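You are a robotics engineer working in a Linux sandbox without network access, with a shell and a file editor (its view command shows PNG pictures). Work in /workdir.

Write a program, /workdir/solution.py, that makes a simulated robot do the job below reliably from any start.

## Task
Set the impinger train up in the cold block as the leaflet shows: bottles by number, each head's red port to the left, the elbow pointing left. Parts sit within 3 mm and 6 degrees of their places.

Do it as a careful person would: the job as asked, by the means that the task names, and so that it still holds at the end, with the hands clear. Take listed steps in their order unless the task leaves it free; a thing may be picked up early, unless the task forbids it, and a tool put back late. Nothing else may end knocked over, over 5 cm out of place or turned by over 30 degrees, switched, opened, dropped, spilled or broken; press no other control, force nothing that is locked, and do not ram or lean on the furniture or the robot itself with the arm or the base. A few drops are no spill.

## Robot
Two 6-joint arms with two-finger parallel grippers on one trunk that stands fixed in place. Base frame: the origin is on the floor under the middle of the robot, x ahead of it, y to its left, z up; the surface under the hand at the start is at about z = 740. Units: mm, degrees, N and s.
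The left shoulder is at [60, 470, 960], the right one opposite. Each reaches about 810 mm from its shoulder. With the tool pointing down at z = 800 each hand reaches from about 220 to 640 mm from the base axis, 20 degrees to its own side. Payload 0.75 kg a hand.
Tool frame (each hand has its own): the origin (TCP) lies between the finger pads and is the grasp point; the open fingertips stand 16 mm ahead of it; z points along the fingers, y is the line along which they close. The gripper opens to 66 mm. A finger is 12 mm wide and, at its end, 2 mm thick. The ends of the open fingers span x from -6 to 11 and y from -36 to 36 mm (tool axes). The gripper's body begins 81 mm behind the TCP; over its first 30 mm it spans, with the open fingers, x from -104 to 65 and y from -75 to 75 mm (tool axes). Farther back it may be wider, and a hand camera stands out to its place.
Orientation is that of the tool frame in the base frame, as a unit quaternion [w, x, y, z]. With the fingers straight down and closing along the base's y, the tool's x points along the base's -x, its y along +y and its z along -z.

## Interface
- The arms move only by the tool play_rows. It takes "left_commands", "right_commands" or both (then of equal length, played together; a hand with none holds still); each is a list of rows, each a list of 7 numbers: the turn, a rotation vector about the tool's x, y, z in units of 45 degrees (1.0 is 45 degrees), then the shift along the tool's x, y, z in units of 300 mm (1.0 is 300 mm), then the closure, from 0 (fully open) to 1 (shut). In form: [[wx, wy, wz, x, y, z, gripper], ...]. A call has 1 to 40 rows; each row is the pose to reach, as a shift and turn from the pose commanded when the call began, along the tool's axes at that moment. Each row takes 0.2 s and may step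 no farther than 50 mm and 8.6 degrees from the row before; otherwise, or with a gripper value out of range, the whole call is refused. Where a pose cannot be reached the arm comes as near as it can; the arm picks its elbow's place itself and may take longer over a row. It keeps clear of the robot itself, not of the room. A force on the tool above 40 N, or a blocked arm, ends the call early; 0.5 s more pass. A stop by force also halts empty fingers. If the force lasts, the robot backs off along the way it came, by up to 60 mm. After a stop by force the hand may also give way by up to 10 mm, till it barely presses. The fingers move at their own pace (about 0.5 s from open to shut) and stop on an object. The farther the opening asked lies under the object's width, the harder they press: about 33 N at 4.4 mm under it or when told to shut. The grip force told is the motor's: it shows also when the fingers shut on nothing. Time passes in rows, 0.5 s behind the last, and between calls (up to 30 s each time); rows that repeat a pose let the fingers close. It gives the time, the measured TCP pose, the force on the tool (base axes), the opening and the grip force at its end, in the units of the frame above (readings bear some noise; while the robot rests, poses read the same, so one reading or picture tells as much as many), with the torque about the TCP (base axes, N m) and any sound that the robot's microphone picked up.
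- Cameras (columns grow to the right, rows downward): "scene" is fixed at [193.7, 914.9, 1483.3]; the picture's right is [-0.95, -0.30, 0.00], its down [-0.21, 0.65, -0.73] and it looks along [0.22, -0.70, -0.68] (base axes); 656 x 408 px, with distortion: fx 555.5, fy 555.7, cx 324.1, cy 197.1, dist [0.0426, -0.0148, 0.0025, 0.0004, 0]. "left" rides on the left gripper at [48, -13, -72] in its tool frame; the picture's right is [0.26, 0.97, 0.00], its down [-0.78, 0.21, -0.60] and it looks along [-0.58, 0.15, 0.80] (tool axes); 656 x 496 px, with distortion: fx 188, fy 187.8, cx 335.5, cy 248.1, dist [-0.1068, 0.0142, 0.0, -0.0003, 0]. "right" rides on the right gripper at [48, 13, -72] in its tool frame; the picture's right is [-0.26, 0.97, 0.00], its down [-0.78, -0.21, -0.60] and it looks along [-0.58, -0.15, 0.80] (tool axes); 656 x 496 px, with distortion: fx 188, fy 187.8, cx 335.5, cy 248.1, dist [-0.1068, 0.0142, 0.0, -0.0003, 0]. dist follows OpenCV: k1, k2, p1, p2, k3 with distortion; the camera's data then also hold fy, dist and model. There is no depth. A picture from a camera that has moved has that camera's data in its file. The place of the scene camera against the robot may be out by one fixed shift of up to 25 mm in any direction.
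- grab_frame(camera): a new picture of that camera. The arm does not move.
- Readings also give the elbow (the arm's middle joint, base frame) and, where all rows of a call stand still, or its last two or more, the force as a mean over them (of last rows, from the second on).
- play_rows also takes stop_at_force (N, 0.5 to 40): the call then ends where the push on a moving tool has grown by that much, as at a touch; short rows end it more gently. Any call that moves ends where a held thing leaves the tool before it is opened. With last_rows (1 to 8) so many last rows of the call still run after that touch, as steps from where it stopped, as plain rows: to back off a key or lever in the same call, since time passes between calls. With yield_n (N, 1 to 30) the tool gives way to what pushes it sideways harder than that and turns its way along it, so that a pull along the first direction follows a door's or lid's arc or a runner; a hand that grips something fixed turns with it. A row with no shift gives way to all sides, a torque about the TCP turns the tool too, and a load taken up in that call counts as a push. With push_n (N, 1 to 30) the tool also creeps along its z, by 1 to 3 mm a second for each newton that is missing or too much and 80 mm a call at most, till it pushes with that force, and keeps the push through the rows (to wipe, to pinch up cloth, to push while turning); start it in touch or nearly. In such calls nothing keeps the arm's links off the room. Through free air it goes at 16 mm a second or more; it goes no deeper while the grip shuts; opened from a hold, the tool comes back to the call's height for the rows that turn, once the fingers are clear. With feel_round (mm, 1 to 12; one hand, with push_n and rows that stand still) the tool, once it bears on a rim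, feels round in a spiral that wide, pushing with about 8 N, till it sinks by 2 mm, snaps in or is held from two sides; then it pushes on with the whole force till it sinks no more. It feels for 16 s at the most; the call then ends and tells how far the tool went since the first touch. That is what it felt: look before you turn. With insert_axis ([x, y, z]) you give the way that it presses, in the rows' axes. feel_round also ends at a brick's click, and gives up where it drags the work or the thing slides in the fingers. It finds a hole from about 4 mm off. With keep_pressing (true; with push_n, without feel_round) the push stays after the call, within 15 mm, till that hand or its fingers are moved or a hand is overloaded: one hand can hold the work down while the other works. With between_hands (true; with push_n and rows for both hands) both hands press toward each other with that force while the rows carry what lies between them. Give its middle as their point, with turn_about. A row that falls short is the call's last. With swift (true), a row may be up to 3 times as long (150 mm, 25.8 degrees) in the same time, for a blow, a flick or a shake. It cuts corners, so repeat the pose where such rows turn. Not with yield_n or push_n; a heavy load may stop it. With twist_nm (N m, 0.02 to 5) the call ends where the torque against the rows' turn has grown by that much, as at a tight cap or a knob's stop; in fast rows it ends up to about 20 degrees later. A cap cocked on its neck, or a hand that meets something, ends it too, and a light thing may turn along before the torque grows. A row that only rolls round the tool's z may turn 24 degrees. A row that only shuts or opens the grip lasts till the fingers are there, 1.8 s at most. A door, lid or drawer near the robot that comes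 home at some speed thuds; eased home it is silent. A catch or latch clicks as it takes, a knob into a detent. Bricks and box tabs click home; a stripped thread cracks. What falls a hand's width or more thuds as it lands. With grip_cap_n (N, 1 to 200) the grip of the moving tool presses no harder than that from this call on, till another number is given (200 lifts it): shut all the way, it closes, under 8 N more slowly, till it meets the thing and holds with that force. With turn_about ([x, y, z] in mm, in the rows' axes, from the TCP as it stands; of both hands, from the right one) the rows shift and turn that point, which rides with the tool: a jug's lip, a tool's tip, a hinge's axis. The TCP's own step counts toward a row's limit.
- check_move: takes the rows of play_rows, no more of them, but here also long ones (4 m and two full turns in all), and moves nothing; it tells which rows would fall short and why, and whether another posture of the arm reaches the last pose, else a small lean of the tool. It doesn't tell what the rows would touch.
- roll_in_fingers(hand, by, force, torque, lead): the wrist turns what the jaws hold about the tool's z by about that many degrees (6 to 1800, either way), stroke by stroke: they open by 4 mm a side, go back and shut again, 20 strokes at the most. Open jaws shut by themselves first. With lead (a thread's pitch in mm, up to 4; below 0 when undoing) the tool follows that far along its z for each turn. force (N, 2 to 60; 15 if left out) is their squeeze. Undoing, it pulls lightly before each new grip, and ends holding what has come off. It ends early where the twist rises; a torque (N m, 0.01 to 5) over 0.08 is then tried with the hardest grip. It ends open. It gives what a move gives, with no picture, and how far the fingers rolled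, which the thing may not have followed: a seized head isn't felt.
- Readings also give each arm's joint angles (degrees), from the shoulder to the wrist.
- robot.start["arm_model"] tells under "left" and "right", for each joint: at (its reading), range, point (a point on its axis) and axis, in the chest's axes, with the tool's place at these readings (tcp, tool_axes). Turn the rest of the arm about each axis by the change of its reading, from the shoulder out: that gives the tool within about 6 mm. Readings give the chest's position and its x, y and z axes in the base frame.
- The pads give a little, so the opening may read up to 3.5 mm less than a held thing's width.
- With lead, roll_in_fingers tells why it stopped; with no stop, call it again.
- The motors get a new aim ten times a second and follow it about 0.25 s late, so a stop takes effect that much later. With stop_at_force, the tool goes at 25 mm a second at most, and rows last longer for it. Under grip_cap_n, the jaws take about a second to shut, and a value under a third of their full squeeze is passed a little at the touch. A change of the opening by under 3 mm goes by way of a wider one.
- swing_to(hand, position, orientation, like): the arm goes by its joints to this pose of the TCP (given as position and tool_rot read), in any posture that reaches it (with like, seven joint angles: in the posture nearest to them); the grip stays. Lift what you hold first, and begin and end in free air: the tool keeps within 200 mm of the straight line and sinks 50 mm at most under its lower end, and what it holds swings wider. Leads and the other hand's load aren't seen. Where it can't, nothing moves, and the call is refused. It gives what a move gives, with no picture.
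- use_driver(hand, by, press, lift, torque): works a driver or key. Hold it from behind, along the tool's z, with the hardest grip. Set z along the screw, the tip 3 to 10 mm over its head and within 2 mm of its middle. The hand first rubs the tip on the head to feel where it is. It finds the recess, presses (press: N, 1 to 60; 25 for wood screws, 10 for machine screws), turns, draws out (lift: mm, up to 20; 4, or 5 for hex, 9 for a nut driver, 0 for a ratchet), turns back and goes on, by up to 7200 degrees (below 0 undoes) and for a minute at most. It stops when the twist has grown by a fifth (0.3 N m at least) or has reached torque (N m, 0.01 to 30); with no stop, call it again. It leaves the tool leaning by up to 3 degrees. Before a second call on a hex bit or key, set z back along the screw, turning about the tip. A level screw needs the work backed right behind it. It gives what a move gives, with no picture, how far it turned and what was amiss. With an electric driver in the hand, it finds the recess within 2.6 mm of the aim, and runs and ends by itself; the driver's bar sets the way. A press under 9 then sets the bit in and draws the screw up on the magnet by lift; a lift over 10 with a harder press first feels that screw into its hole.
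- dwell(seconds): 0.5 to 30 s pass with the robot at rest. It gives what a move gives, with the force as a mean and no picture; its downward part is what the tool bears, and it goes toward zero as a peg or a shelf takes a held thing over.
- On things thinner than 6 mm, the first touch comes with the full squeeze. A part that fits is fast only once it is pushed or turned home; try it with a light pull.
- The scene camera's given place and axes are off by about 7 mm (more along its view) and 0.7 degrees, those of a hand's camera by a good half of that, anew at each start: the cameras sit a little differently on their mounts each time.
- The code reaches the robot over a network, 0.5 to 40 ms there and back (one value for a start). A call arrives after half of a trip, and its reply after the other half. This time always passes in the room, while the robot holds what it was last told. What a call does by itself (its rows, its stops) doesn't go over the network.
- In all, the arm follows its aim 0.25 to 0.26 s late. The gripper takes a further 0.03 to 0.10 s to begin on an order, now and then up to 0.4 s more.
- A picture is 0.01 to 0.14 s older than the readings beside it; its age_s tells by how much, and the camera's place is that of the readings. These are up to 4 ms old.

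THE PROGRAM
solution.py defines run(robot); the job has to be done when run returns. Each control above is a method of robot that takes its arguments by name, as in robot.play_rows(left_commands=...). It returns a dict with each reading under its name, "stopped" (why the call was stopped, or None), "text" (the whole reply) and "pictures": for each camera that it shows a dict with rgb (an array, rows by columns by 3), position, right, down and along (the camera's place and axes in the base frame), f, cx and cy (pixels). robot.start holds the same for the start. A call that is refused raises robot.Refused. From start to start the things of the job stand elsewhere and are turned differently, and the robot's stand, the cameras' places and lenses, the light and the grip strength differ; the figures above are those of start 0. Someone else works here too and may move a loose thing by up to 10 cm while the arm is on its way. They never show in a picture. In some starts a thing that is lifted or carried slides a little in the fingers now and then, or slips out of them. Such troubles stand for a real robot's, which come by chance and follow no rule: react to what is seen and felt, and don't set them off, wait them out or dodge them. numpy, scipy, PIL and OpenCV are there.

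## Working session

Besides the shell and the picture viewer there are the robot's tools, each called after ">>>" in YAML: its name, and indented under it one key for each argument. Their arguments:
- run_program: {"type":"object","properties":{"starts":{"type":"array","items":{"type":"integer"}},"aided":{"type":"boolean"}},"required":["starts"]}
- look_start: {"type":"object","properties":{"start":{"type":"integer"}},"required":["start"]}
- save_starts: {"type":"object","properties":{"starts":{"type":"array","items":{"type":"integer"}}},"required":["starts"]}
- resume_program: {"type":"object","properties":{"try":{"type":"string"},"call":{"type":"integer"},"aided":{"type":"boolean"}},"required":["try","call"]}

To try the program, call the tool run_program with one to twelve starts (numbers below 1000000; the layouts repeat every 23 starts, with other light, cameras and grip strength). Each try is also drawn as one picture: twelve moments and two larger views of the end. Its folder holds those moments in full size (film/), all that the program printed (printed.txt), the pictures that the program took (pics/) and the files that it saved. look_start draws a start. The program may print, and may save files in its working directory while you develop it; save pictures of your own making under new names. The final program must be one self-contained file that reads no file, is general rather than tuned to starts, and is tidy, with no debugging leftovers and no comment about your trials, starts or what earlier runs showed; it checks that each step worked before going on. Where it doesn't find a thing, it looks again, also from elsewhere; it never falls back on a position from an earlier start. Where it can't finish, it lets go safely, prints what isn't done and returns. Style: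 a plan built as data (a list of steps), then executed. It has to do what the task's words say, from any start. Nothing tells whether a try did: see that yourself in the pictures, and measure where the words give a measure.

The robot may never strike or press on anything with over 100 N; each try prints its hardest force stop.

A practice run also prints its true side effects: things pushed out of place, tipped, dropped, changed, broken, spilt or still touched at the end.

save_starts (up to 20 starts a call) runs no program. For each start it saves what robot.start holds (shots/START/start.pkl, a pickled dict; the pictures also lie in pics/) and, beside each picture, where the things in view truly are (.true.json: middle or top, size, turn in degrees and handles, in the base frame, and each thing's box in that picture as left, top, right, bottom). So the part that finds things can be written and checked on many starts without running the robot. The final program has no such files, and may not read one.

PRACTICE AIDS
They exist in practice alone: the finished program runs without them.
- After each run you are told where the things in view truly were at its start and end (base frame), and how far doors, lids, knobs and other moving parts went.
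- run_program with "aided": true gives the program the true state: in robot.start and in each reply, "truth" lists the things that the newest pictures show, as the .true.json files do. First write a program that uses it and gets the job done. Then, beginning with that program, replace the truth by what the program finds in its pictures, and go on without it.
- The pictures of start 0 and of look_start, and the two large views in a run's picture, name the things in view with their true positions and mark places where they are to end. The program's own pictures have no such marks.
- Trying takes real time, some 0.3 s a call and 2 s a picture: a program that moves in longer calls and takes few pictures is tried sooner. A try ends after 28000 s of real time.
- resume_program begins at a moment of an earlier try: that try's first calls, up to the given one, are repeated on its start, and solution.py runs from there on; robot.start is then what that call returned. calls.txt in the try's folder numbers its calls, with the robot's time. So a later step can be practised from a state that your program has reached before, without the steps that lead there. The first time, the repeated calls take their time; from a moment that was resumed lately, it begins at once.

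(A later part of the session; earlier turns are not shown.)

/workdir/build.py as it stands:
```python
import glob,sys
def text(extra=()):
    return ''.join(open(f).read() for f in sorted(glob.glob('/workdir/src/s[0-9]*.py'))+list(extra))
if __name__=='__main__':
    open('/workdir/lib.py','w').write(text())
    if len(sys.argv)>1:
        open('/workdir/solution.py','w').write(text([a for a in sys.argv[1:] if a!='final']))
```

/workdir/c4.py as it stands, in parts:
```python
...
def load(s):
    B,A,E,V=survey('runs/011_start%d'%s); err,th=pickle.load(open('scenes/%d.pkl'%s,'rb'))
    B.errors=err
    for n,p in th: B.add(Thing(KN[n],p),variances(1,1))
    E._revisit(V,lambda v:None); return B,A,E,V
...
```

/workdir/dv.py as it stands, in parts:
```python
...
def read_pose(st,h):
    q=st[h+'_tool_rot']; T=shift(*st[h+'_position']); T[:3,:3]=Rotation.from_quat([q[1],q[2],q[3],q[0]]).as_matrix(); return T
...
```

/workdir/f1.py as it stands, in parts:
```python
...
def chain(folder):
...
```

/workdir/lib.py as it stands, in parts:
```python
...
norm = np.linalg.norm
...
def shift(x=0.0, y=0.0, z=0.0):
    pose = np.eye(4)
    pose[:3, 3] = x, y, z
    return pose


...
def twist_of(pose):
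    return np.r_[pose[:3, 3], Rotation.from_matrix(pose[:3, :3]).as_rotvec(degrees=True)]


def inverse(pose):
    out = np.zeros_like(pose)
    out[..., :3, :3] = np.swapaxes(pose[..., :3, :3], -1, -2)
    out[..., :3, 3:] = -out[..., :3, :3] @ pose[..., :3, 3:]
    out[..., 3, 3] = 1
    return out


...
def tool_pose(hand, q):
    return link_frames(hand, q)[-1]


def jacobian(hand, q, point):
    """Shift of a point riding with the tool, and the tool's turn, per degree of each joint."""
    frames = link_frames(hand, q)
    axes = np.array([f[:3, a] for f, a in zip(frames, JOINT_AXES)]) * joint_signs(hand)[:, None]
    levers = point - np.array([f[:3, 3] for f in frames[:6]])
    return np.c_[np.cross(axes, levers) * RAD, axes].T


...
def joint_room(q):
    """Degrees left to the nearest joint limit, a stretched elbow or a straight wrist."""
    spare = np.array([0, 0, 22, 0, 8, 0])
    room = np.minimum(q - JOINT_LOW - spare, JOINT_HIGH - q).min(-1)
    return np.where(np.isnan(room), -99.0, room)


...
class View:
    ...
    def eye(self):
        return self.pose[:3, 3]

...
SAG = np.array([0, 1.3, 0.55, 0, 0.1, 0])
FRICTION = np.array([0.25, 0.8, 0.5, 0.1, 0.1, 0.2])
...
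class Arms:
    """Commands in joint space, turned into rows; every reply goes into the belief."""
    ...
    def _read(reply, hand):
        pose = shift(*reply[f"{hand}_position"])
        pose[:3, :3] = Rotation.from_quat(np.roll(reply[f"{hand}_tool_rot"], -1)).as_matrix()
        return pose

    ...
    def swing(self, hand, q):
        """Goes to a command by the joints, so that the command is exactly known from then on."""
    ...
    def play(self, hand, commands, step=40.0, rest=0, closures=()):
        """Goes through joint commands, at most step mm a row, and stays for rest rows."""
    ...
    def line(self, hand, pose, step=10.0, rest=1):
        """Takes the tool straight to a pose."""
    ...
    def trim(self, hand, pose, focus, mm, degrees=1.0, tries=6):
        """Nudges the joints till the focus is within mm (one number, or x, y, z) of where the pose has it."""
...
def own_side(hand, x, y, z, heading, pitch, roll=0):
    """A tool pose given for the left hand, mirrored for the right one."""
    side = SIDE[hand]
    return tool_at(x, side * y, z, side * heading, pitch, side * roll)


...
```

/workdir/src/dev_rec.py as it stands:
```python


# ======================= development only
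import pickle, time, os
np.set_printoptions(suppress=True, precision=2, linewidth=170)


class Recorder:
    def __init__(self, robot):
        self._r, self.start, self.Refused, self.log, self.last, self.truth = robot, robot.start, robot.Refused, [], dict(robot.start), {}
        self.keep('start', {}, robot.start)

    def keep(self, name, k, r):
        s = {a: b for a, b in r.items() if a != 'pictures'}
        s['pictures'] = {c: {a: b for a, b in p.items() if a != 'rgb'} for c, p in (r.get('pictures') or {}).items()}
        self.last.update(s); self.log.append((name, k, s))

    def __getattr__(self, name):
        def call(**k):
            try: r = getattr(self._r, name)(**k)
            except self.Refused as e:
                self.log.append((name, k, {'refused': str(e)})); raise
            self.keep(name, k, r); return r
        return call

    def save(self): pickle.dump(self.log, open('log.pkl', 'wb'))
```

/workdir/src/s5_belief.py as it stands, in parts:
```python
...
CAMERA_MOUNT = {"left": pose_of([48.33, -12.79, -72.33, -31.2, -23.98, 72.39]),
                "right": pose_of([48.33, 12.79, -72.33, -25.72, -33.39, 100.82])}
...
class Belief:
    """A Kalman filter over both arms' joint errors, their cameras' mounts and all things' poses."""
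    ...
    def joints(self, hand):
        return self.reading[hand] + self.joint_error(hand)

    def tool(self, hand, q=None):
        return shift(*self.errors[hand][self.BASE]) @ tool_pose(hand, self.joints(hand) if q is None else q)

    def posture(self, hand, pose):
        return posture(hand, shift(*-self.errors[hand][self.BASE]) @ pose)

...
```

```bash
cd /workdir && cat > f2.py <<'EOF'
from f1 import *
D=chain(sys.argv[1]); a,b=int(sys.argv[2]),int(sys.argv[3])
np.set_printoptions(formatter={'float':lambda x:'%5.2f'%x})
for p,d in zip(D,D[1:]):
    if a<=d['i']<=b and p['h']==d['h']: print(d['i'],d['n'],'%.1f'%(d['t']-p['t']),'dc',d['c']-p['c'],'dq',d['q']-p['q'],'e',d['q']-d['c'])
EOF
export OMP_NUM_THREADS=1; python f2.py runs/012_start7 44 57;  python f2.py runs/012_start7 77 89; python f2.py runs/012_start7 118 126; python - <<'EOF'
import pickle
log=pickle.load(open('/workdir/runs/012_start7/log.pkl','rb'))
print(log[51][2]['text'])
for i in (29,30): print(log[i][0],len(log[i][1].get('left_commands',log[i][1].get('right_commands',[]))),log[i][2]['t'],log[i][2]['text'][:300])
EOF
```

```text
45 3 1.5 dc [ 0.37  1.66  1.67  0.28 -2.58  0.05] dq [ 0.26  1.38  1.90  0.18 -2.90  0.04] e [-0.52 -0.11  1.34 -0.10 -0.69 -0.14]
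46 2 1.0 dc [ 0.08 -2.08 -0.23  0.01 -0.96 -0.04] dq [ 0.23  0.03 -0.18  0.09 -0.18 -0.12] e [-0.37  2.00  1.38 -0.03  0.09 -0.22]
47 2 0.9 dc [-0.63 -0.16 -0.15 -0.05  0.14 -0.01] dq [-0.20 -0.13 -0.04  0.09 -0.17 -0.14] e [ 0.06  2.03  1.50  0.11 -0.22 -0.35]
48 2 1.0 dc [ 0.00 -0.10 -0.08 -0.02  0.17 -0.00] dq [ 0.03 -0.11 -0.28 -0.06  0.14  0.06] e [ 0.09  2.02  1.30  0.07 -0.25 -0.29]
50 2 1.3 dc [-0.02  0.06  0.02  0.05  0.23  0.01] dq [-0.02  0.02 -0.12 -0.00  0.10  0.06] e [ 0.09  1.98  1.16  0.01 -0.38 -0.24]
51 2 0.9 dc [ 0.00  1.23  0.03  0.01  0.23 -0.04] dq [-0.09 -0.10  0.04  0.09  0.67 -0.11] e [ 0.01  0.65  1.17  0.09  0.06 -0.31]
52 2 1.0 dc [ 0.05  0.10  0.00 -0.01 -0.39 -0.01] dq [ 0.05  0.16 -0.31 -0.12  0.12  0.10] e [ 0.01  0.71  0.86 -0.03  0.57 -0.20]
53 2 0.9 dc [ 0.03  0.10  0.04  0.03 -0.16 -0.02] dq [-0.01 -0.06  0.09 -0.21 -0.66  0.06] e [-0.03  0.55  0.91 -0.26  0.07 -0.12]
54 2 0.9 dc [ 0.05  0.14  0.04  0.18  0.29 -0.06] dq [-0.04  0.10  0.03  0.12 -0.10 -0.09] e [-0.13  0.51  0.90 -0.32 -0.32 -0.15]
55 2 1.0 dc [ 0.09  0.07  0.01  0.11  0.35 -0.02] dq [ 0.02  0.03 -0.07  0.54  0.40  0.07] e [-0.21  0.46  0.82  0.11 -0.27 -0.06]
56 2 0.9 dc [-0.00  0.05  0.03 -0.19  0.08 -0.28] dq [ 0.03  0.45 -0.11 -0.15  0.69  0.01] e [-0.17  0.86  0.68  0.15  0.34  0.23]
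57 9 2.4 dc [ 0.03  3.88  2.15 -0.20 -5.64 -0.19] dq [-0.03  3.45  1.70 -0.08 -5.53 -0.33] e [-0.23  0.43  0.23  0.27  0.45  0.09]
77 2 1.3 dc [ 0.85  0.21  2.12 -2.26 -2.64  0.33] dq [ 0.56  0.28  1.19 -2.30 -2.83  0.08] e [-0.23  0.82  0.46  0.05 -0.29 -0.36]
78 2 0.9 dc [-0.01 -1.18 -0.56  0.20  0.24  0.04] dq [-0.02 -0.09  0.04 -0.03  0.27  0.02] e [-0.24  1.91  1.06 -0.19 -0.26 -0.37]
79 2 1.0 dc [ 0.01 -0.18 -0.16  0.11  0.01  0.03] dq [-0.02  0.13 -0.53  0.20  0.54  0.01] e [-0.28  2.22  0.69 -0.10  0.28 -0.39]
80 2 0.9 dc [-0.01 -0.10 -0.26  0.03 -0.09  0.01] dq [ 0.09 -0.13 -0.47 -0.19 -0.39  0.41] e [-0.17  2.19  0.48 -0.32 -0.02  0.01]
82 2 1.2 dc [-0.42  1.54  0.10  0.33  0.60  0.01] dq [ 0.01  0.04  0.87  0.63  0.19 -0.07] e [ 0.26  0.69  1.25 -0.02 -0.43 -0.07]
83 2 0.9 dc [-0.15 -1.21 -0.27 -0.18  0.02 -0.31] dq [-0.21 -0.02 -0.72 -0.16  0.75  0.05] e [ 0.20  1.88  0.81  0.01  0.30  0.29]
84 2 1.0 dc [ 0.03  0.04 -0.03 -0.02 -0.28 -0.08] dq [-0.04 -0.02  0.02  0.00 -0.68 -0.19] e [ 0.13  1.82  0.86  0.03 -0.11  0.19]
85 2 0.9 dc [ 0.05  0.03  0.03 -0.00  0.19  0.01] dq [ 0.04  0.06 -0.19 -0.09  0.57  0.14] e [ 0.12  1.85  0.64 -0.05  0.27  0.31]
86 2 1.0 dc [ 0.04  0.05  0.01  0.01 -0.11 -0.03] dq [ 0.03 -0.02 -0.01 -0.13  0.01  0.06] e [ 0.11  1.78  0.61 -0.20  0.39  0.41]
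87 2 0.9 dc [ 0.04  0.06  0.02  0.06 -0.11 -0.03] dq [-0.04 -0.02  0.03  0.14 -0.10 -0.09] e [ 0.04  1.70  0.62 -0.11  0.40  0.35]
88 2 0.9 dc [ 0.04  0.06  0.03  0.01 -0.06 -0.02] dq [ 0.01 -0.09  0.21 -0.08 -0.36 -0.01] e [ 0.01  1.54  0.80 -0.20  0.11  0.36]
89 10 2.6 dc [ 0.02  4.31  2.65  0.53 -4.72 -1.09] dq [ 0.02  3.13  2.02  0.58 -4.45 -1.02] e [ 0.00  0.36  0.17 -0.14  0.37  0.43]
119 2 1.2 dc [-0.02 -0.06 -0.05  0.05 -0.04  0.04] dq [-0.01  0.01 -0.06 -0.07 -0.30 -0.02] e [ 0.30  2.10  0.94 -0.22 -0.01  0.16]
120 2 1.0 dc [ 0.04 -0.06 -0.02  0.04  0.20  0.03] dq [ 0.04 -0.04  0.01 -0.11 -0.11  0.06] e [ 0.29  2.12  0.98 -0.38 -0.32  0.19]
121 2 0.9 dc [ 0.03 -0.05 -0.01  0.08  0.27  0.03] dq [-0.06  0.03 -0.05  0.18  0.54 -0.14] e [ 0.20  2.20  0.93 -0.28 -0.05  0.02]
122 2 0.9 dc [ 0.04 -0.04 -0.04  0.03 -0.29  0.04] dq [ 0.00 -0.07 -0.23 -0.03  0.30  0.07] e [ 0.16  2.16  0.74 -0.34  0.53  0.04]
123 2 1.0 dc [ 0.05  0.05  0.02  0.01 -0.18  0.03] dq [ 0.03 -0.00  0.38 -0.08 -1.23  0.06] e [ 0.13  2.11  1.10 -0.43 -0.52  0.07]
124 2 0.9 dc [ 0.05 -0.06 -0.00  0.06  0.52  0.02] dq [ 0.02  0.04 -0.12  0.38  0.71 -0.01] e [ 0.10  2.21  0.98 -0.11 -0.33  0.04]
125 2 1.0 dc [-0.02 -0.03 -0.02 -0.29  0.07 -0.03] dq [ 0.00 -0.05  0.02 -0.30  0.35  0.05] e [ 0.13  2.19  1.01 -0.12 -0.05  0.12]
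126 10 2.5 dc [ 0.03  4.59  3.39  0.50 -5.87 -1.25] dq [-0.00  2.85  2.47  0.46 -5.57 -1.12] e [ 0.10  0.46  0.10 -0.17  0.24  0.25]
t: 100.0
left_position: [505.7, 231.2, 852.0]
left_tool_rot: [0.015, 0.754, -0.657, 0.0]
left_contact_force: [-4.2, 2.2, -1.2]
left_wrist_torque: [0.0, -0.03, -0.02]
left_width: 19.6
left_finger_force: 32.7
left_joint angles: [27.5, 37.1, 0.0, 74.7, 1.8, 68.6, 124.8]
left_elbow: [263.1, 363.3, 1162.9]
right_position: [288.4, -536.3, 1088.8]
right_tool_rot: [0.104, 0.002, 0.995, -0.006]
right_contact_force: [0.2, 1.0, -0.1]
right_wrist_torque: [-0.02, 0.02, 0.01]
right_width: 65.8
right_finger_force: 0.0
right_joint angles: [-18.9, -30.4, 0.0, 113.6, 3.2, 85.3, -18.7]
right_elbow: [-38.6, -440.5, 1249.4]
left joints allow a turn about the tool's z of: [300.0, -50.0]
chest position: [0.1, -0.1, 960.0]
chest axes: [[1.0, 0.0, 0.0], [0.0, 1.0, 0.0], [0.0, 0.0, 1.0]]
play_rows 17 76.2 t: 76.2
left_position: [328.6, 225.9, 867.1]
left_tool_rot: [0.008, 0.781, -0.624, 0.007]
left_contact_force: [0.7, 0.9, 0.0]
left_mean force: [0.39, -0.28, 1.05]
left_wrist_torque: [0.0, 0.03, 0.02]
left_width: 65.8
left_finger_force: 0.0
left_joint angles: [41.8, 11.2, 0.0, 114.6, 1.0, 53.3, 143.9
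play_rows 3 77.5 t: 77.5
left_position: [328.3, 225.7, 867.0]
left_tool_rot: [0.009, 0.781, -0.624, 0.007]
left_contact_force: [-0.5, -0.7, 1.3]
left_mean force: [-0.08, 0.13, 1.04]
left_wrist_torque: [-0.02, -0.05, -0.01]
left_width: 33.9
left_finger_force: 0.0
left_joint angles: [41.8, 11.2, 0.0, 114.6, 1.1, 53.3,
```

```bash
cd /workdir && cat > f3.py <<'EOF'
from f1 import *
np.set_printoptions(formatter={'float':lambda x:'%5.2f'%x})
D=chain('runs/012_start7'); k=0
for p,d in zip(D,D[1:]):
    if p['h']==d['h'] and abs(d['c']-p['c']).max()<0.001 and k<14: k+=1; print(d['i'],d['n'],'%.1f'%(d['t']-p['t']),'dq',d['q']-p['q'],'e',d['q']-d['c'],d['w'])
# cartesian view of trims
print()
R=[]
for p,d in zip(D,D[1:]):
    if p['h']==d['h'] and d['n']==2 and abs(d['F']).max()<10:
        R.append(np.r_[d['c']-p['c'],d['q']-p['q'],d['q']-d['c'],p['q']-p['c']])
R=np.array(R); print(len(R)); print('e mean',R[:,12:18].mean(0),'sd',R[:,12:18].std(0)); print(np.corrcoef(R[:,12:18].T))
for j in range(6):
    A=np.c_[R[:,j],R[:,18+j],np.ones(len(R))]; s=np.linalg.lstsq(A,R[:,6+j],rcond=None)[0]; print(j,s,(R[:,6+j]-A@s).std().round(2),R[:,6+j].std().round(2))
# picture-time drift
log=pickle.load(open('runs/012_start7/log.pkl','rb')); k=0
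for (n0,k0,r0),(n1,k1,r1) in zip(log,log[1:]):
    if n1=='grab_frame' and n0=='play_rows' and k<10 and r0['t']>80:
        h=k1['camera']; p=r1['pictures'][h]; T=shift(*p['position']); T[:3,:3]=np.c_[p['right'],p['down'],p['along']]
        k+=1; print(twist_of(inverse(read_pose(r0,h))@T@inverse(CAMERA_MOUNT[h])), p['age_s'], list(r1.keys())[:6])
EOF
export OMP_NUM_THREADS=1; python f3.py
```

```text
30 3 1.3 dq [-0.01 -0.01  0.03  0.14 -0.03 -0.09] e [-0.12  0.54 -0.24  0.30  0.15 -0.37] 33.9
40 7 2.2 dq [ 0.08  0.02  0.31  0.18 -0.33 -0.37] e [-0.09  0.31  0.30  0.11 -0.36 -0.11] 19.6
60 3 1.1 dq [ 0.00 -0.01 -0.00 -0.00  0.01  0.00] e [ 0.02  1.26  0.55 -0.00  0.13  0.02] 34.5
72 7 2.4 dq [-0.14  0.02  0.04 -0.02  0.18  0.02] e [ 0.12  0.43  0.52  0.11 -0.30  0.10] 19.4
94 3 1.3 dq [ 0.01 -0.04  0.11 -0.25 -0.11  0.09] e [ 0.06  1.00  1.05 -0.35 -0.26  0.05] 34.2
109 7 2.5 dq [ 0.05 -0.12  0.10 -0.04  0.12  0.08] e [ 0.26  1.68  1.19  0.02 -0.26 -0.08] 19.6
131 3 1.3 dq [-0.00 -0.16  0.27 -0.23 -0.13 -0.09] e [ 0.06  0.87  1.24 -0.33 -0.33 -0.04] 34.3
147 7 2.5 dq [ 0.11 -0.12 -0.34 -0.04  0.44 -0.02] e [ 0.02  1.87  0.54  0.01  0.47 -0.02] 19.5
164 3 1.1 dq [ 0.02  0.07 -0.21 -0.30  0.22  0.08] e [ 0.05  1.33  0.40 -0.40  0.14  0.23] 34.1
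168 3 1.4 dq [-0.21 -0.17  0.05  0.16 -0.05 -0.30] e [ 0.40  0.23  0.23 -0.15 -0.02  0.36] 56.4
177 7 2.1 dq [-0.11  0.07 -0.01  0.17  0.44 -0.20] e [-0.44  0.16  0.20 -0.06  0.16 -0.18] 41.1
197 3 1.3 dq [ 0.06  0.07 -0.15 -0.09 -0.03  0.13] e [ 0.06  1.33  0.48 -0.03 -0.12  0.31] 56.3
209 7 2.6 dq [-0.18 -0.00  0.04  0.08 -0.17  0.01] e [ 0.18  1.43  0.24 -0.00 -0.46  0.00] 40.9
230 3 1.3 dq [-0.00 -0.01 -0.03  0.27 -0.36  0.01] e [ 0.01  1.28  0.52  0.27 -0.23  0.17] 55.9

158
e mean [ 0.04  1.46  0.73 -0.02 -0.07  0.03] sd [ 0.23  0.69  0.37  0.18  0.28  0.27]
[[ 1.00  0.21  0.06 -0.22  0.01  0.27]
 [ 0.21  1.00  0.44 -0.22  0.02 -0.06]
 [ 0.06  0.44  1.00 -0.03 -0.26 -0.13]
 [-0.22 -0.22 -0.03  1.00 -0.07 -0.42]
 [ 0.01  0.02 -0.26 -0.07  1.00  0.12]
 [ 0.27 -0.06 -0.13 -0.42  0.12  1.00]]
0 [ 0.34 -0.24  0.02] 0.08 0.11
1 [ 0.11 -0.08  0.12] 0.1 0.12
2 [ 0.41 -0.35  0.26] 0.2 0.27
3 [ 0.74 -0.61 -0.02] 0.15 0.26
4 [ 0.88 -0.75 -0.05] 0.27 0.51
5 [ 0.83 -0.38  0.02] 0.17 0.46
[-0.70  0.91 -0.15  0.05 -0.00  0.14] 0.115 ['stopped', 'text', 'taken', 'truth', 'pictures']
[-0.46  0.89 -0.33  0.05 -0.04  0.14] 0.118 ['stopped', 'text', 'taken', 'truth', 'pictures']
[-0.85  1.24 -0.16 -0.05  0.01  0.18] 0.101 ['stopped', 'text', 'taken', 'truth', 'pictures']
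[-0.73  0.89 -0.29  0.07 -0.03  0.07] 0.104 ['stopped', 'text', 'taken', 'truth', 'pictures']
[-0.66  0.82 -0.34 -0.02 -0.06  0.16] 0.112 ['stopped', 'text', 'taken', 'truth', 'pictures']
[-0.58  0.83 -0.18  0.05 -0.07  0.12] 0.111 ['stopped', 'text', 'taken', 'truth', 'pictures']
[-0.50  0.92 -0.31  0.14 -0.04  0.11] 0.109 ['stopped', 'text', 'taken', 'truth', 'pictures']
[-0.63  0.87 -0.23  0.06  0.01  0.12] 0.111 ['stopped', 'text', 'taken', 'truth', 'pictures']
[ 0.61 -1.34 -0.65 -0.10  0.06  0.11] 0.126 ['stopped', 'text', 'taken', 'truth', 'pictures']
[ 0.73 -1.16 -0.40  0.06  0.13  0.15] 0.121 ['stopped', 'text', 'taken', 'truth', 'pictures']
```

```bash
cd /workdir && cat > src/dev_noise.py <<'EOF'


def run(robot):
    np.set_printoptions(formatter={'float': lambda x: '%5.2f' % x})
    B = Belief(); A = Arms(robot, B); h = 'left'
    q = posture(h, own_side(h, 480, 230, 960, -20, 10)); A.swing(h, q)
    def series(name, n, fn):
        E = []
        for _ in range(n):
            r = fn(); E.append(posture(h, A._read(r, h)) - A.command[h])
        E = np.array(E); print(name, 'sd', E[1:].std(0), 'mean', E.mean(0)); print('   j4', E[:, 4])
    z = [0.0] * 7
    series('1 row', 20, lambda: robot.play_rows(left_commands=[z]))
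    series('5 rows', 12, lambda: robot.play_rows(left_commands=[z] * 5))
    series('dwell', 5, lambda: robot.dwell(seconds=1))
    series('other hand', 6, lambda: robot.play_rows(right_commands=[z] * 2))
    series('force', 10, lambda: robot.play_rows(left_commands=[z] * 2, stop_at_force=30))
    def then_dwell():
        robot.play_rows(left_commands=[z]); return robot.dwell(seconds=1)
    series('row+dwell', 10, then_dwell)
    def up_down():
        A.play(h, [posture(h, shift(z=20) @ tool_pose(h, q))]); A.play(h, [posture(h, shift(z=10) @ tool_pose(h, q)), q], step=10)
        return robot.dwell(seconds=0.5)
    series('down', 12, up_down)
EOF
python build.py src/dev_rec.py src/dev_noise.py
```

```text
(no output)
```

>>> run_program:
  starts: [7]

```text
start 7: the program ran to its end; ended at 117 s after 110 calls; force stops 0; side effects: none; picture: runs/013_start7/film.png
truly, at the start (base frame, mm): cold block middle [478.0, 155.0, 763.0], turned -85.0 degrees; red impinger bottle middle [285.0, 488.0, 790.0], turned 122.0 degrees; yellow impinger bottle middle [353.0, 366.0, 790.0], turned -159.0 degrees; green impinger bottle middle [280.0, 370.0, 790.0], turned -168.0 degrees; purple impinger bottle middle [510.0, 544.0, 790.0], turned 99.0 degrees; impinger head middle [364.0, -12.0, 758.0], turned 180.0 degrees; impinger head middle [389.0, -69.0, 804.0], turned -92.0 degrees; impinger head middle [463.0, -72.0, 804.0], turned -92.0 degrees; impinger head middle [537.0, -74.0, 804.0], turned -92.0 degrees; bridge tube middle [495.0, -304.0, 765.0], turned -163.0 degrees; bridge tube middle [482.0, -242.0, 765.0], turned 144.0 degrees; bridge tube middle [284.0, 49.0, 765.0], turned 51.0 degrees; inlet elbow middle [275.0, -277.0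, 747.0], turned 87.0 degrees; drying tube middle [391.0, -181.0, 788.0], turned 3.0 degrees; ice pack middle [329.0, 227.0, 777.0], turned 100.0 degrees; ice pack middle [555.0, 430.0, 777.0], turned -95.0 degrees
truly, at the end (base frame, mm): cold block middle [478.0, 155.0, 763.0], turned -85.0 degrees; red impinger bottle middle [285.0, 488.0, 790.0], turned 122.0 degrees; yellow impinger bottle middle [353.0, 366.0, 790.0], turned -159.0 degrees; green impinger bottle middle [280.0, 370.0, 790.0], turned -168.0 degrees; purple impinger bottle middle [510.0, 544.0, 790.0], turned 99.0 degrees; impinger head middle [364.0, -12.0, 758.0], turned 180.0 degrees; impinger head middle [389.0, -69.0, 804.0], turned -92.0 degrees; impinger head middle [463.0, -72.0, 804.0], turned -92.0 degrees; impinger head middle [537.0, -74.0, 804.0], turned -92.0 degrees; bridge tube middle [495.0, -304.0, 765.0], turned -163.0 degrees; bridge tube middle [482.0, -242.0, 765.0], turned 144.0 degrees; bridge tube middle [284.0, 49.0, 765.0], turned 51.0 degrees; inlet elbow middle [275.0, -277.0, 747.0], turned 87.0 degrees; drying tube middle [391.0, -181.0, 788.0], turned 3.0 degrees; ice pack middle [329.0, 227.0, 777.0], turned 100.0 degrees; ice pack middle [555.0, 430.0, 777.0], turned -95.0 degrees
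1 row sd [ 0.03  0.04  0.08  0.03  0.07  0.04] mean [-0.02  0.40  1.07  0.01 -0.11  0.13]
   j4 [-0.03  0.01 -0.11 -0.08 -0.07 -0.05 -0.04 -0.17 -0.16 -0.13 -0.13 -0.11 -0.08 -0.08 -0.06 -0.06 -0.24 -0.24 -0.23 -0.23]
5 rows sd [ 0.02  0.04  0.05  0.00  0.02  0.04] mean [-0.00  0.51  0.86  0.06 -0.18  0.04]
   j4 [-0.21 -0.20 -0.20 -0.19 -0.19 -0.20 -0.17 -0.16 -0.16 -0.16 -0.16 -0.16]
dwell sd [ 0.00  0.01  0.01  0.00  0.01  0.00] mean [ 0.03  0.61  0.73 -0.06 -0.11  0.09]
   j4 [-0.10 -0.12 -0.11 -0.11 -0.13]
other hand sd [ 0.00  0.01  0.01  0.00  0.01  0.00] mean [ 0.03  0.64  0.72 -0.06 -0.12  0.10]
   j4 [-0.13 -0.12 -0.12 -0.12 -0.14 -0.13]
force sd [ 0.01  0.01  0.01  0.00  0.01  0.01] mean [ 0.03  0.66  0.71 -0.06 -0.14  0.10]
   j4 [-0.13 -0.13 -0.13 -0.14 -0.14 -0.14 -0.14 -0.14 -0.14 -0.16]
row+dwell sd [ 0.00  0.02  0.01  0.00  0.01  0.00] mean [ 0.06  0.72  0.70 -0.07 -0.19  0.13]
   j4 [-0.16 -0.16 -0.18 -0.18 -0.20 -0.20 -0.19 -0.20 -0.20 -0.20]
down sd [ 0.03  0.05  0.22  0.03  0.13  0.04] mean [ 0.05  0.66  0.22 -0.07 -0.01  0.10]
   j4 [-0.03 -0.01  0.08  0.05 -0.28 -0.14  0.18 -0.19 -0.00  0.06  0.07  0.05]
```

```bash
cd /workdir && cat > src/dev_noise.py <<'EOF'


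def run(robot):
    np.set_printoptions(formatter={'float': lambda x: '%5.2f' % x})
    B = Belief(); A = Arms(robot, B); h = 'left'
    q = posture(h, own_side(h, 480, 230, 900, -20, 10)); A.swing(h, q)
    e = lambda: B.reading[h] - A.command[h]
    A.play(h, [q], rest=10); print('rest', e())
    I = np.eye(6)
    for name, d in (('j4', 0.4 * I[4]), ('j3', 0.4 * I[3]), ('tiny', 0.02 * I[5])):
        for n in (0, 1, 2, 4):
            for s in (1, 0):
                A.play(h, [q + s * d], rest=n); a = e(); A.play(h, [], closures=[0], rest=1); b = e(); A.play(h, [], closures=[0], rest=3)
                print(name, n, s, a, b[2:5], e()[2:5])
EOF
python build.py src/dev_rec.py src/dev_noise.py
```

```text
(no output)
```

>>> run_program:
  starts: [7]

```text
start 7: the program ran to its end; ended at 85 s after 74 calls; force stops 0; side effects: none; picture: runs/014_start7/film.png
truly, at the start (base frame, mm): cold block middle [478.0, 155.0, 763.0], turned -85.0 degrees; red impinger bottle middle [285.0, 488.0, 790.0], turned 122.0 degrees; yellow impinger bottle middle [353.0, 366.0, 790.0], turned -159.0 degrees; green impinger bottle middle [280.0, 370.0, 790.0], turned -168.0 degrees; purple impinger bottle middle [510.0, 544.0, 790.0], turned 99.0 degrees; impinger head middle [364.0, -12.0, 758.0], turned 180.0 degrees; impinger head middle [389.0, -69.0, 804.0], turned -92.0 degrees; impinger head middle [463.0, -72.0, 804.0], turned -92.0 degrees; impinger head middle [537.0, -74.0, 804.0], turned -92.0 degrees; bridge tube middle [495.0, -304.0, 765.0], turned -163.0 degrees; bridge tube middle [482.0, -242.0, 765.0], turned 144.0 degrees; bridge tube middle [284.0, 49.0, 765.0], turned 51.0 degrees; inlet elbow middle [275.0, -277.0, 747.0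], turned 87.0 degrees; drying tube middle [391.0, -181.0, 788.0], turned 3.0 degrees; ice pack middle [329.0, 227.0, 777.0], turned 100.0 degrees; ice pack middle [555.0, 430.0, 777.0], turned -95.0 degrees
truly, at the end (base frame, mm): cold block middle [478.0, 155.0, 763.0], turned -85.0 degrees; red impinger bottle middle [285.0, 488.0, 790.0], turned 122.0 degrees; yellow impinger bottle middle [353.0, 366.0, 790.0], turned -159.0 degrees; green impinger bottle middle [280.0, 370.0, 790.0], turned -168.0 degrees; purple impinger bottle middle [510.0, 544.0, 790.0], turned 99.0 degrees; impinger head middle [364.0, -12.0, 758.0], turned 180.0 degrees; impinger head middle [389.0, -69.0, 804.0], turned -92.0 degrees; impinger head middle [463.0, -72.0, 804.0], turned -92.0 degrees; impinger head middle [537.0, -74.0, 804.0], turned -92.0 degrees; bridge tube middle [495.0, -304.0, 765.0], turned -163.0 degrees; bridge tube middle [482.0, -242.0, 765.0], turned 144.0 degrees; bridge tube middle [284.0, 49.0, 765.0], turned 51.0 degrees; inlet elbow middle [275.0, -277.0, 747.0], turned 87.0 degrees; drying tube middle [391.0, -181.0, 788.0], turned 3.0 degrees; ice pack middle [329.0, 227.0, 777.0], turned 100.0 degrees; ice pack middle [555.0, 430.0, 777.0], turned -95.0 degrees
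rest [ 0.09  0.44  0.19 -0.17  0.13  0.53]
j4 0 1 [ 0.07  0.49  0.17 -0.10 -0.18  0.37] [ 0.31 -0.11 -0.34] [ 0.29 -0.05 -0.26]
j4 0 0 [ 0.04  0.53  0.35 -0.05  0.10  0.32] [ 0.36 -0.06  0.11] [ 0.32 -0.02  0.21]
j4 1 1 [ 0.06  0.46  0.70 -0.07 -0.58  0.36] [ 0.76 -0.07 -0.63] [ 0.84 -0.07 -0.69]
j4 1 0 [ 0.06  0.51  0.72 -0.04  0.11  0.34] [ 0.68 -0.04  0.12] [ 0.68 -0.04  0.12]
j4 2 1 [ 0.06  0.49  0.74 -0.14 -0.50  0.39] [ 0.82 -0.14 -0.56] [ 0.76 -0.09 -0.44]
j4 2 0 [ 0.01  0.55  0.76 -0.04  0.03  0.29] [ 0.71 -0.04  0.06] [ 0.69 -0.03  0.07]
j4 4 1 [ 0.01  0.58  0.69 -0.03 -0.33  0.29] [ 0.67 -0.03 -0.34] [ 0.67 -0.03 -0.34]
j4 4 0 [ 0.00  0.60  0.67 -0.03  0.06  0.28] [ 0.65 -0.03  0.07] [ 0.62 -0.03  0.08]
j3 0 1 [ 0.08  0.51  0.78 -0.26 -0.14  0.39] [ 0.73 -0.26 -0.11] [ 0.74 -0.26 -0.13]
j3 0 0 [ 0.02  0.65  0.60  0.18 -0.10  0.08] [ 0.70  0.14 -0.25] [ 0.74  0.14 -0.28]
j3 1 1 [ 0.04  0.57  0.78 -0.34 -0.16  0.05] [ 0.75 -0.35 -0.14] [ 0.73 -0.36 -0.13]
j3 1 0 [ 0.06  0.60  0.71  0.04 -0.12  0.19] [ 0.74  0.04 -0.15] [ 0.74  0.04 -0.15]
j3 2 1 [ 0.03  0.66  0.63 -0.30  0.01  0.13] [ 0.61 -0.30  0.02] [ 0.56 -0.30  0.05]
j3 2 0 [ 0.04  0.70  0.54  0.10  0.06  0.14] [ 0.51  0.10  0.07] [ 0.61  0.04 -0.08]
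j3 4 1 [ 0.05  0.68  0.59 -0.36 -0.07  0.18] [ 0.59 -0.36 -0.07] [ 0.57 -0.36 -0.07]
j3 4 0 [ 0.03  0.74  0.47  0.10  0.08  0.14] [ 0.46  0.10  0.08] [ 0.46  0.10  0.08]
tiny 0 1 [ 0.03  0.76  0.46  0.10  0.08  0.11] [ 0.47  0.10  0.06] [ 0.48  0.10  0.05]
tiny 0 0 [ 0.02  0.76  0.48  0.10  0.05  0.12] [ 0.48  0.10  0.05] [ 0.49  0.10  0.04]
tiny 1 1 [ 0.01  0.78  0.46  0.10  0.05  0.09] [ 0.48  0.10  0.04] [ 0.46  0.10 -0.00]
tiny 1 0 [ 0.01  0.84  0.46  0.10 -0.00  0.12] [ 0.47  0.10 -0.02] [ 0.48  0.10 -0.02]
tiny 2 1 [ 0.00  0.84  0.48  0.10 -0.02  0.09] [ 0.49  0.10 -0.04] [ 0.49  0.10 -0.04]
tiny 2 0 [-0.01  0.83  0.50  0.10 -0.05  0.10] [ 0.51  0.10 -0.06] [ 0.51  0.10 -0.06]
tiny 4 1 [-0.00  0.83  0.54  0.10 -0.09  0.09] [ 0.56  0.10 -0.09] [ 0.56  0.10 -0.09]
tiny 4 0 [-0.02  0.88  0.48  0.15  0.04  0.06] [ 0.48  0.15  0.04] [ 0.48  0.15  0.04]
```

```bash
cd /workdir && cat > f4.py <<'EOF'
from f1 import *
np.set_printoptions(formatter={'float':lambda x:'%5.2f'%x})
R=[]
for f in ('runs/012_start7','runs/012_start0'):
  D=chain(f)
  for p,d in zip(D,D[1:]):
    if p['h']==d['h'] and 3<=d['n']<=12 and abs(d['F']).max()<8 and abs(d['c']-p['c']).max()>1: R.append(np.r_[d['q']-p['q'],d['q']-d['c'],d['w']<50])
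R=np.array(R); print(len(R))
for j in range(6):
    out=[]
    for lo,hi in ((-99,-3),(-3,-1),(-1,-.3),(-.3,.3),(.3,1),(1,3),(3,99)):
        m=(R[:,j]>lo)&(R[:,j]<=hi); out.append('%5.2f~%.2f(%d)'%(R[m,6+j].mean(),R[m,6+j].std(),m.sum()) if m.any() else '-')
    print(j,*out)
EOF
export OMP_NUM_THREADS=1; python f4.py; cat runs/012_start7/calls.txt | tail -5; grep -n "=====" runs/012_start7/diary.txt; tail -12 runs/012_start7/diary.txt | cut -c1-220
```

```text
118
0  0.28~0.47(20)  0.24~0.05(4)  0.22~0.16(16) -0.04~0.23(52) -0.18~0.12(15) -0.29~0.22(9) -0.19~0.16(2)
1  1.53~0.66(42)  2.54~0.18(3) -  1.01~0.53(8)  0.39~0.18(4)  0.43~0.25(27)  0.37~0.30(34)
2  1.11~0.45(29)  1.39~0.49(9)  1.49~0.31(6)  0.76~0.66(5)  0.15~0.28(15)  0.31~0.36(34)  0.06~0.22(20)
3  0.04~0.17(8) -0.08~0.20(5)  0.00~0.17(17)  0.04~0.23(45) -0.20~0.17(18) -0.14~0.15(18) -0.12~0.22(7)
4  0.10~0.29(50) -0.02~0.39(20)  0.41~0.20(2) -0.48~0.28(4) - -0.34~0.16(3) -0.14~0.30(39)
5  0.25~0.25(10)  0.28~0.30(11)  0.23~0.19(16) -0.02~0.32(33) -0.14~0.24(12) -0.31~0.21(16) -0.15~0.50(20)
367 503.0 s play_rows
368 503.9 s play_rows
369 505.3 s play_rows
370 507.0 s play_rows
371 507.1 s grab_frame
5:  45.0 #28 ===== ice pack into slot 1 cpu 27
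23: 112.1 #62 ===== ice pack into slot 2 cpu 29
79: 234.2 #166 ===== bottle 1 into well 1 cpu 34
99: 281.7 #199 ===== bottle 2 into well 2 cpu 38
118: 329.4 #232 ===== bottle 3 into well 3 cpu 40
137: 379.3 #267 ===== bottle 4 into well 4 cpu 43
 482.6 #350   look *bot4:0.89/162(0.8,0.9) colk:1.00/50(0.1,0.0)
 482.6 #350 route 0.2 left h0 o56 [470.  54. 803.] tilt 1 pitch 15 [[0.0, 0.0, 55.0]]
 485.2 #352   look *bot4:0.94/153(0.1,0.0) colk:1.00/38(0.3,0.1)
 489.4 #356   trim 3 [ 0.7 -1.  -0.2] -> [ 2.8 -0.5  2.5] 0.5 deg
 489.4 #357   look *bot4:0.93/161(0.1,0.1) colk:1.00/43(0.2,0.0)
 496.4 #364   trim 7 [ 2.5 -0.6  2.3] -> [-1.2 -0.3 -0.9] 0.3 deg
 496.4 #364   push_home pitch 16 q [ 42.  43.  60.   9.  64. -34.]
 498.9 #365     line [ 0.4 -0.  -1.2  0.1  0.1 -0.2] F [0.3, -1.4, 4.4] 
 500.4 #366     press 5 [ 0.1 -0.1 -0.9 -0.1  0.4 -0.2] F [2.1, -1.4, 16.6] 
 503.0 #367     press 8 [-0.7 -0.4 -0.7 -0.2  0.7 -0. ] F [2.2, -2.9, 23.5] 
 507.0 #371   look colk:1.00/58(0.2,0.0) bot4:1.00/78(1.1,1.6)
 507.0 #371   SEAT [ 1.3 -1.1  1.9] 1.0 deg
```

```bash
cd /workdir && cat > src/dev_noise.py <<'EOF'


def run(robot):
    np.set_printoptions(formatter={'float': lambda x: '%5.2f' % x})
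    B = Belief(); A = Arms(robot, B); h = 'left'; rng = np.random.default_rng(int(robot.start['left_position'][0]))
    f = np.zeros(3)
    def solve(T, active):
        scale = np.r_[0.5, 0.5, 2.5, 0.8, 0.8, 0.8]
        miss = A.miss(h, T, f) / scale
        J = jacobian(h, B.joints(h), B.tool(h)[:3, 3]) / scale[:, None]
        ch = np.zeros(6); ch[active] = np.linalg.lstsq(J[:, active], miss, rcond=None)[0]
        return ch
    def act(T):
        m = A.miss(h, T, f)
        return [0, 1, 2, 3, 4, 5] if norm(m[:2]) > 5 or abs(m[2]) > 2.5 else [3, 4, 5]
    def pA(T): A.trim(h, T, f, (0.3, 0.3, 1.5), 0.8, 1)
    def base(T):
        ch = solve(T, act(T)); c = B.reading[h] - SAG + ch; c[:3] += FRICTION[:3] * np.tanh(ch[:3] / 0.15); return c, ch
    def pC(T):
        c, ch = base(T); d = np.r_[0, 0, 0, np.where(abs(ch[3:]) > 0.1, np.sign(ch[3:]), 0)]
        A.play(h, [c + 0.7 * d, c], rest=1)
    def pD(T):
        c, ch = base(T); d = np.r_[0, 0, 0, np.where(abs(ch[3:]) > 0.1, np.sign(ch[3:]), 0)]
        A.play(h, [c + k * d for k in (0.9, -0.7, 0.55, -0.4, 0.25, 0)], rest=1)
    def pE(T):
        c, ch = base(T); d = np.r_[0, 0, 0, np.where(abs(ch[3:]) > 0.1, np.sign(ch[3:]), 0)]
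        A.play(h, [c + 0.45 * d, c + 0.1 * d], rest=1)
    res = {}
    for k in range(5):
        T = own_side(h, rng.uniform(400, 540), rng.uniform(50, 250), 900, -25, rng.uniform(0, 30), rng.uniform(-90, 90))
        if joint_room(posture(h, T)) < 5: continue
        for name, p in (('A', pA), ('C', pC), ('D', pD), ('E', pE)):
            A.swing(h, posture(h, shift(z=25) @ T) - SAG); A.line(h, T); out = []
            for _ in range(6):
                p(T); m = A.miss(h, T, f); out.append(norm(m[:2]))
            res.setdefault(name, []).append(out)
            t0 = B.tool(h); q = B.joints(h).copy(); c = B.reading[h] - SAG; c[1] += FRICTION[1] + 0.6; A.play(h, [c], rest=1)
            q[1] = B.joints(h)[1]; res.setdefault('sink', []).append(np.r_[(B.tool(h) - B.tool(h, q))[:3, 3], (B.tool(h) - t0)[2, 3]])
    for n, r in res.items():
        r = np.array(r); print(n, 'rms', np.sqrt((r ** 2).mean(0)), '<.7: %.2f' % (r[:, 1:] < 0.7).mean(), r.mean(0) if n == 'sink' else '')
EOF
python build.py src/dev_rec.py src/dev_noise.py
```

```text
(no output)
```

>>> run_program:
  starts: [7,0]

```text
start 7: the program ran to its end; ended at 217 s after 175 calls; force stops 0; side effects: none; picture: runs/015_start7/film.png
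truly, at the start (base frame, mm): cold block middle [478.0, 155.0, 763.0], turned -85.0 degrees; red impinger bottle middle [285.0, 488.0, 790.0], turned 122.0 degrees; yellow impinger bottle middle [353.0, 366.0, 790.0], turned -159.0 degrees; green impinger bottle middle [280.0, 370.0, 790.0], turned -168.0 degrees; purple impinger bottle middle [510.0, 544.0, 790.0], turned 99.0 degrees; impinger head middle [364.0, -12.0, 758.0], turned 180.0 degrees; impinger head middle [389.0, -69.0, 804.0], turned -92.0 degrees; impinger head middle [463.0, -72.0, 804.0], turned -92.0 degrees; impinger head middle [537.0, -74.0, 804.0], turned -92.0 degrees; bridge tube middle [495.0, -304.0, 765.0], turned -163.0 degrees; bridge tube middle [482.0, -242.0, 765.0], turned 144.0 degrees; bridge tube middle [284.0, 49.0, 765.0], turned 51.0 degrees; inlet elbow middle [275.0, -277.0, 747.0], turned 87.0 degrees; drying tube middle [391.0, -181.0, 788.0], turned 3.0 degrees; ice pack middle [329.0, 227.0, 777.0], turned 100.0 degrees; ice pack middle [555.0, 430.0, 777.0], turned -95.0 degrees
truly, at the end (base frame, mm): cold block middle [478.0, 155.0, 763.0], turned -85.0 degrees; red impinger bottle middle [285.0, 488.0, 790.0], turned 122.0 degrees; yellow impinger bottle middle [353.0, 366.0, 790.0], turned -159.0 degrees; green impinger bottle middle [280.0, 370.0, 790.0], turned -168.0 degrees; purple impinger bottle middle [510.0, 544.0, 790.0], turned 99.0 degrees; impinger head middle [364.0, -12.0, 758.0], turned 180.0 degrees; impinger head middle [389.0, -69.0, 804.0], turned -92.0 degrees; impinger head middle [463.0, -72.0, 804.0], turned -92.0 degrees; impinger head middle [537.0, -74.0, 804.0], turned -92.0 degrees; bridge tube middle [495.0, -304.0, 765.0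], turned -163.0 degrees; bridge tube middle [482.0, -242.0, 765.0], turned 144.0 degrees; bridge tube middle [284.0, 49.0, 765.0], turned 51.0 degrees; inlet elbow middle [275.0, -277.0, 747.0], turned 87.0 degrees; drying tube middle [391.0, -181.0, 788.0], turned 3.0 degrees; ice pack middle [329.0, 227.0, 777.0], turned 100.0 degrees; ice pack middle [555.0, 430.0, 777.0], turned -95.0 degrees
A rms [ 1.03  1.03  2.18  0.90  0.89  1.03] <.7: 0.36 
sink rms [ 0.68  0.38  0.77  5.90] <.7: 0.87 [ 0.13 -0.03  0.25 -5.45]
C rms [ 0.82  1.06  1.12  0.74  0.81  0.81] <.7: 0.36 
D rms [ 1.04  0.88  0.62  0.77  0.53  0.67] <.7: 0.64 
E rms [ 1.14  0.65  1.08  0.69  0.61  0.61] <.7: 0.64

start 0: the program ran to its end; ended at 207 s after 172 calls; force stops 0; side effects: none; picture: runs/015_start0/film.png
truly, at the start (base frame, mm): cold block middle [512.0, 228.0, 763.0], turned -99.0 degrees; red impinger bottle middle [336.0, 455.0, 790.0], turned -123.0 degrees; yellow impinger bottle middle [466.0, 435.0, 790.0], turned -124.0 degrees; green impinger bottle middle [338.0, 361.0, 790.0], turned -171.0 degrees; purple impinger bottle middle [505.0, 575.0, 790.0], turned -113.0 degrees; impinger head middle [357.0, 22.0, 756.0], turned -106.0 degrees; impinger head middle [420.0, -29.0, 804.0], turned -87.0 degrees; impinger head middle [494.0, -25.0, 804.0], turned -87.0 degrees; impinger head middle [609.0, 82.0, 756.0], turned -77.0 degrees; bridge tube middle [369.0, -253.0, 765.0], turned 153.0 degrees; bridge tube middle [531.0, -173.0, 773.0], turned -90.0 degrees; bridge tube middle [634.0, -307.0, 765.0], turned 158.0 degrees; inlet elbow middle [300.0, -191.0, 759.0], turned 34.0 degrees; drying tube middle [528.0, -273.0, 780.0], turned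 135.0 degrees; ice pack middle [354.0, 227.0, 777.0], turned 127.0 degrees; ice pack middle [556.0, 477.0, 777.0], turned -142.0 degrees
truly, at the end (base frame, mm): cold block middle [512.0, 228.0, 763.0], turned -99.0 degrees; red impinger bottle middle [336.0, 455.0, 790.0], turned -123.0 degrees; yellow impinger bottle middle [466.0, 435.0, 790.0], turned -124.0 degrees; green impinger bottle middle [338.0, 361.0, 790.0], turned -171.0 degrees; purple impinger bottle middle [505.0, 575.0, 790.0], turned -113.0 degrees; impinger head middle [357.0, 22.0, 756.0], turned -106.0 degrees; impinger head middle [420.0, -29.0, 804.0], turned -87.0 degrees; impinger head middle [494.0, -25.0, 804.0], turned -87.0 degrees; impinger head middle [609.0, 82.0, 756.0], turned -77.0 degrees; bridge tube middle [369.0, -253.0, 765.0], turned 153.0 degrees; bridge tube middle [531.0, -173.0, 773.0], turned -90.0 degrees; bridge tube middle [634.0, -307.0, 765.0], turned 158.0 degrees; inlet elbow middle [300.0, -191.0, 759.0], turned 34.0 degrees; drying tube middle [528.0, -273.0, 780.0], turned 135.0 degrees; ice pack middle [354.0, 227.0, 777.0], turned 127.0 degrees; ice pack middle [556.0, 477.0, 777.0], turned -142.0 degrees
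A rms [ 1.69  1.58  1.69  1.63  0.89  0.66] <.7: 0.40 
sink rms [ 0.69  0.49  0.75  4.99] <.7: 0.98 [ 0.44 -0.16 -0.40 -4.70]
C rms [ 0.96  0.74  0.63  0.67  0.68  0.75] <.7: 0.56 
D rms [ 1.14  0.83  0.50  0.73  0.33  0.52] <.7: 0.76 
E rms [ 0.66  0.78  0.61  0.95  0.68  0.86] <.7: 0.64
```

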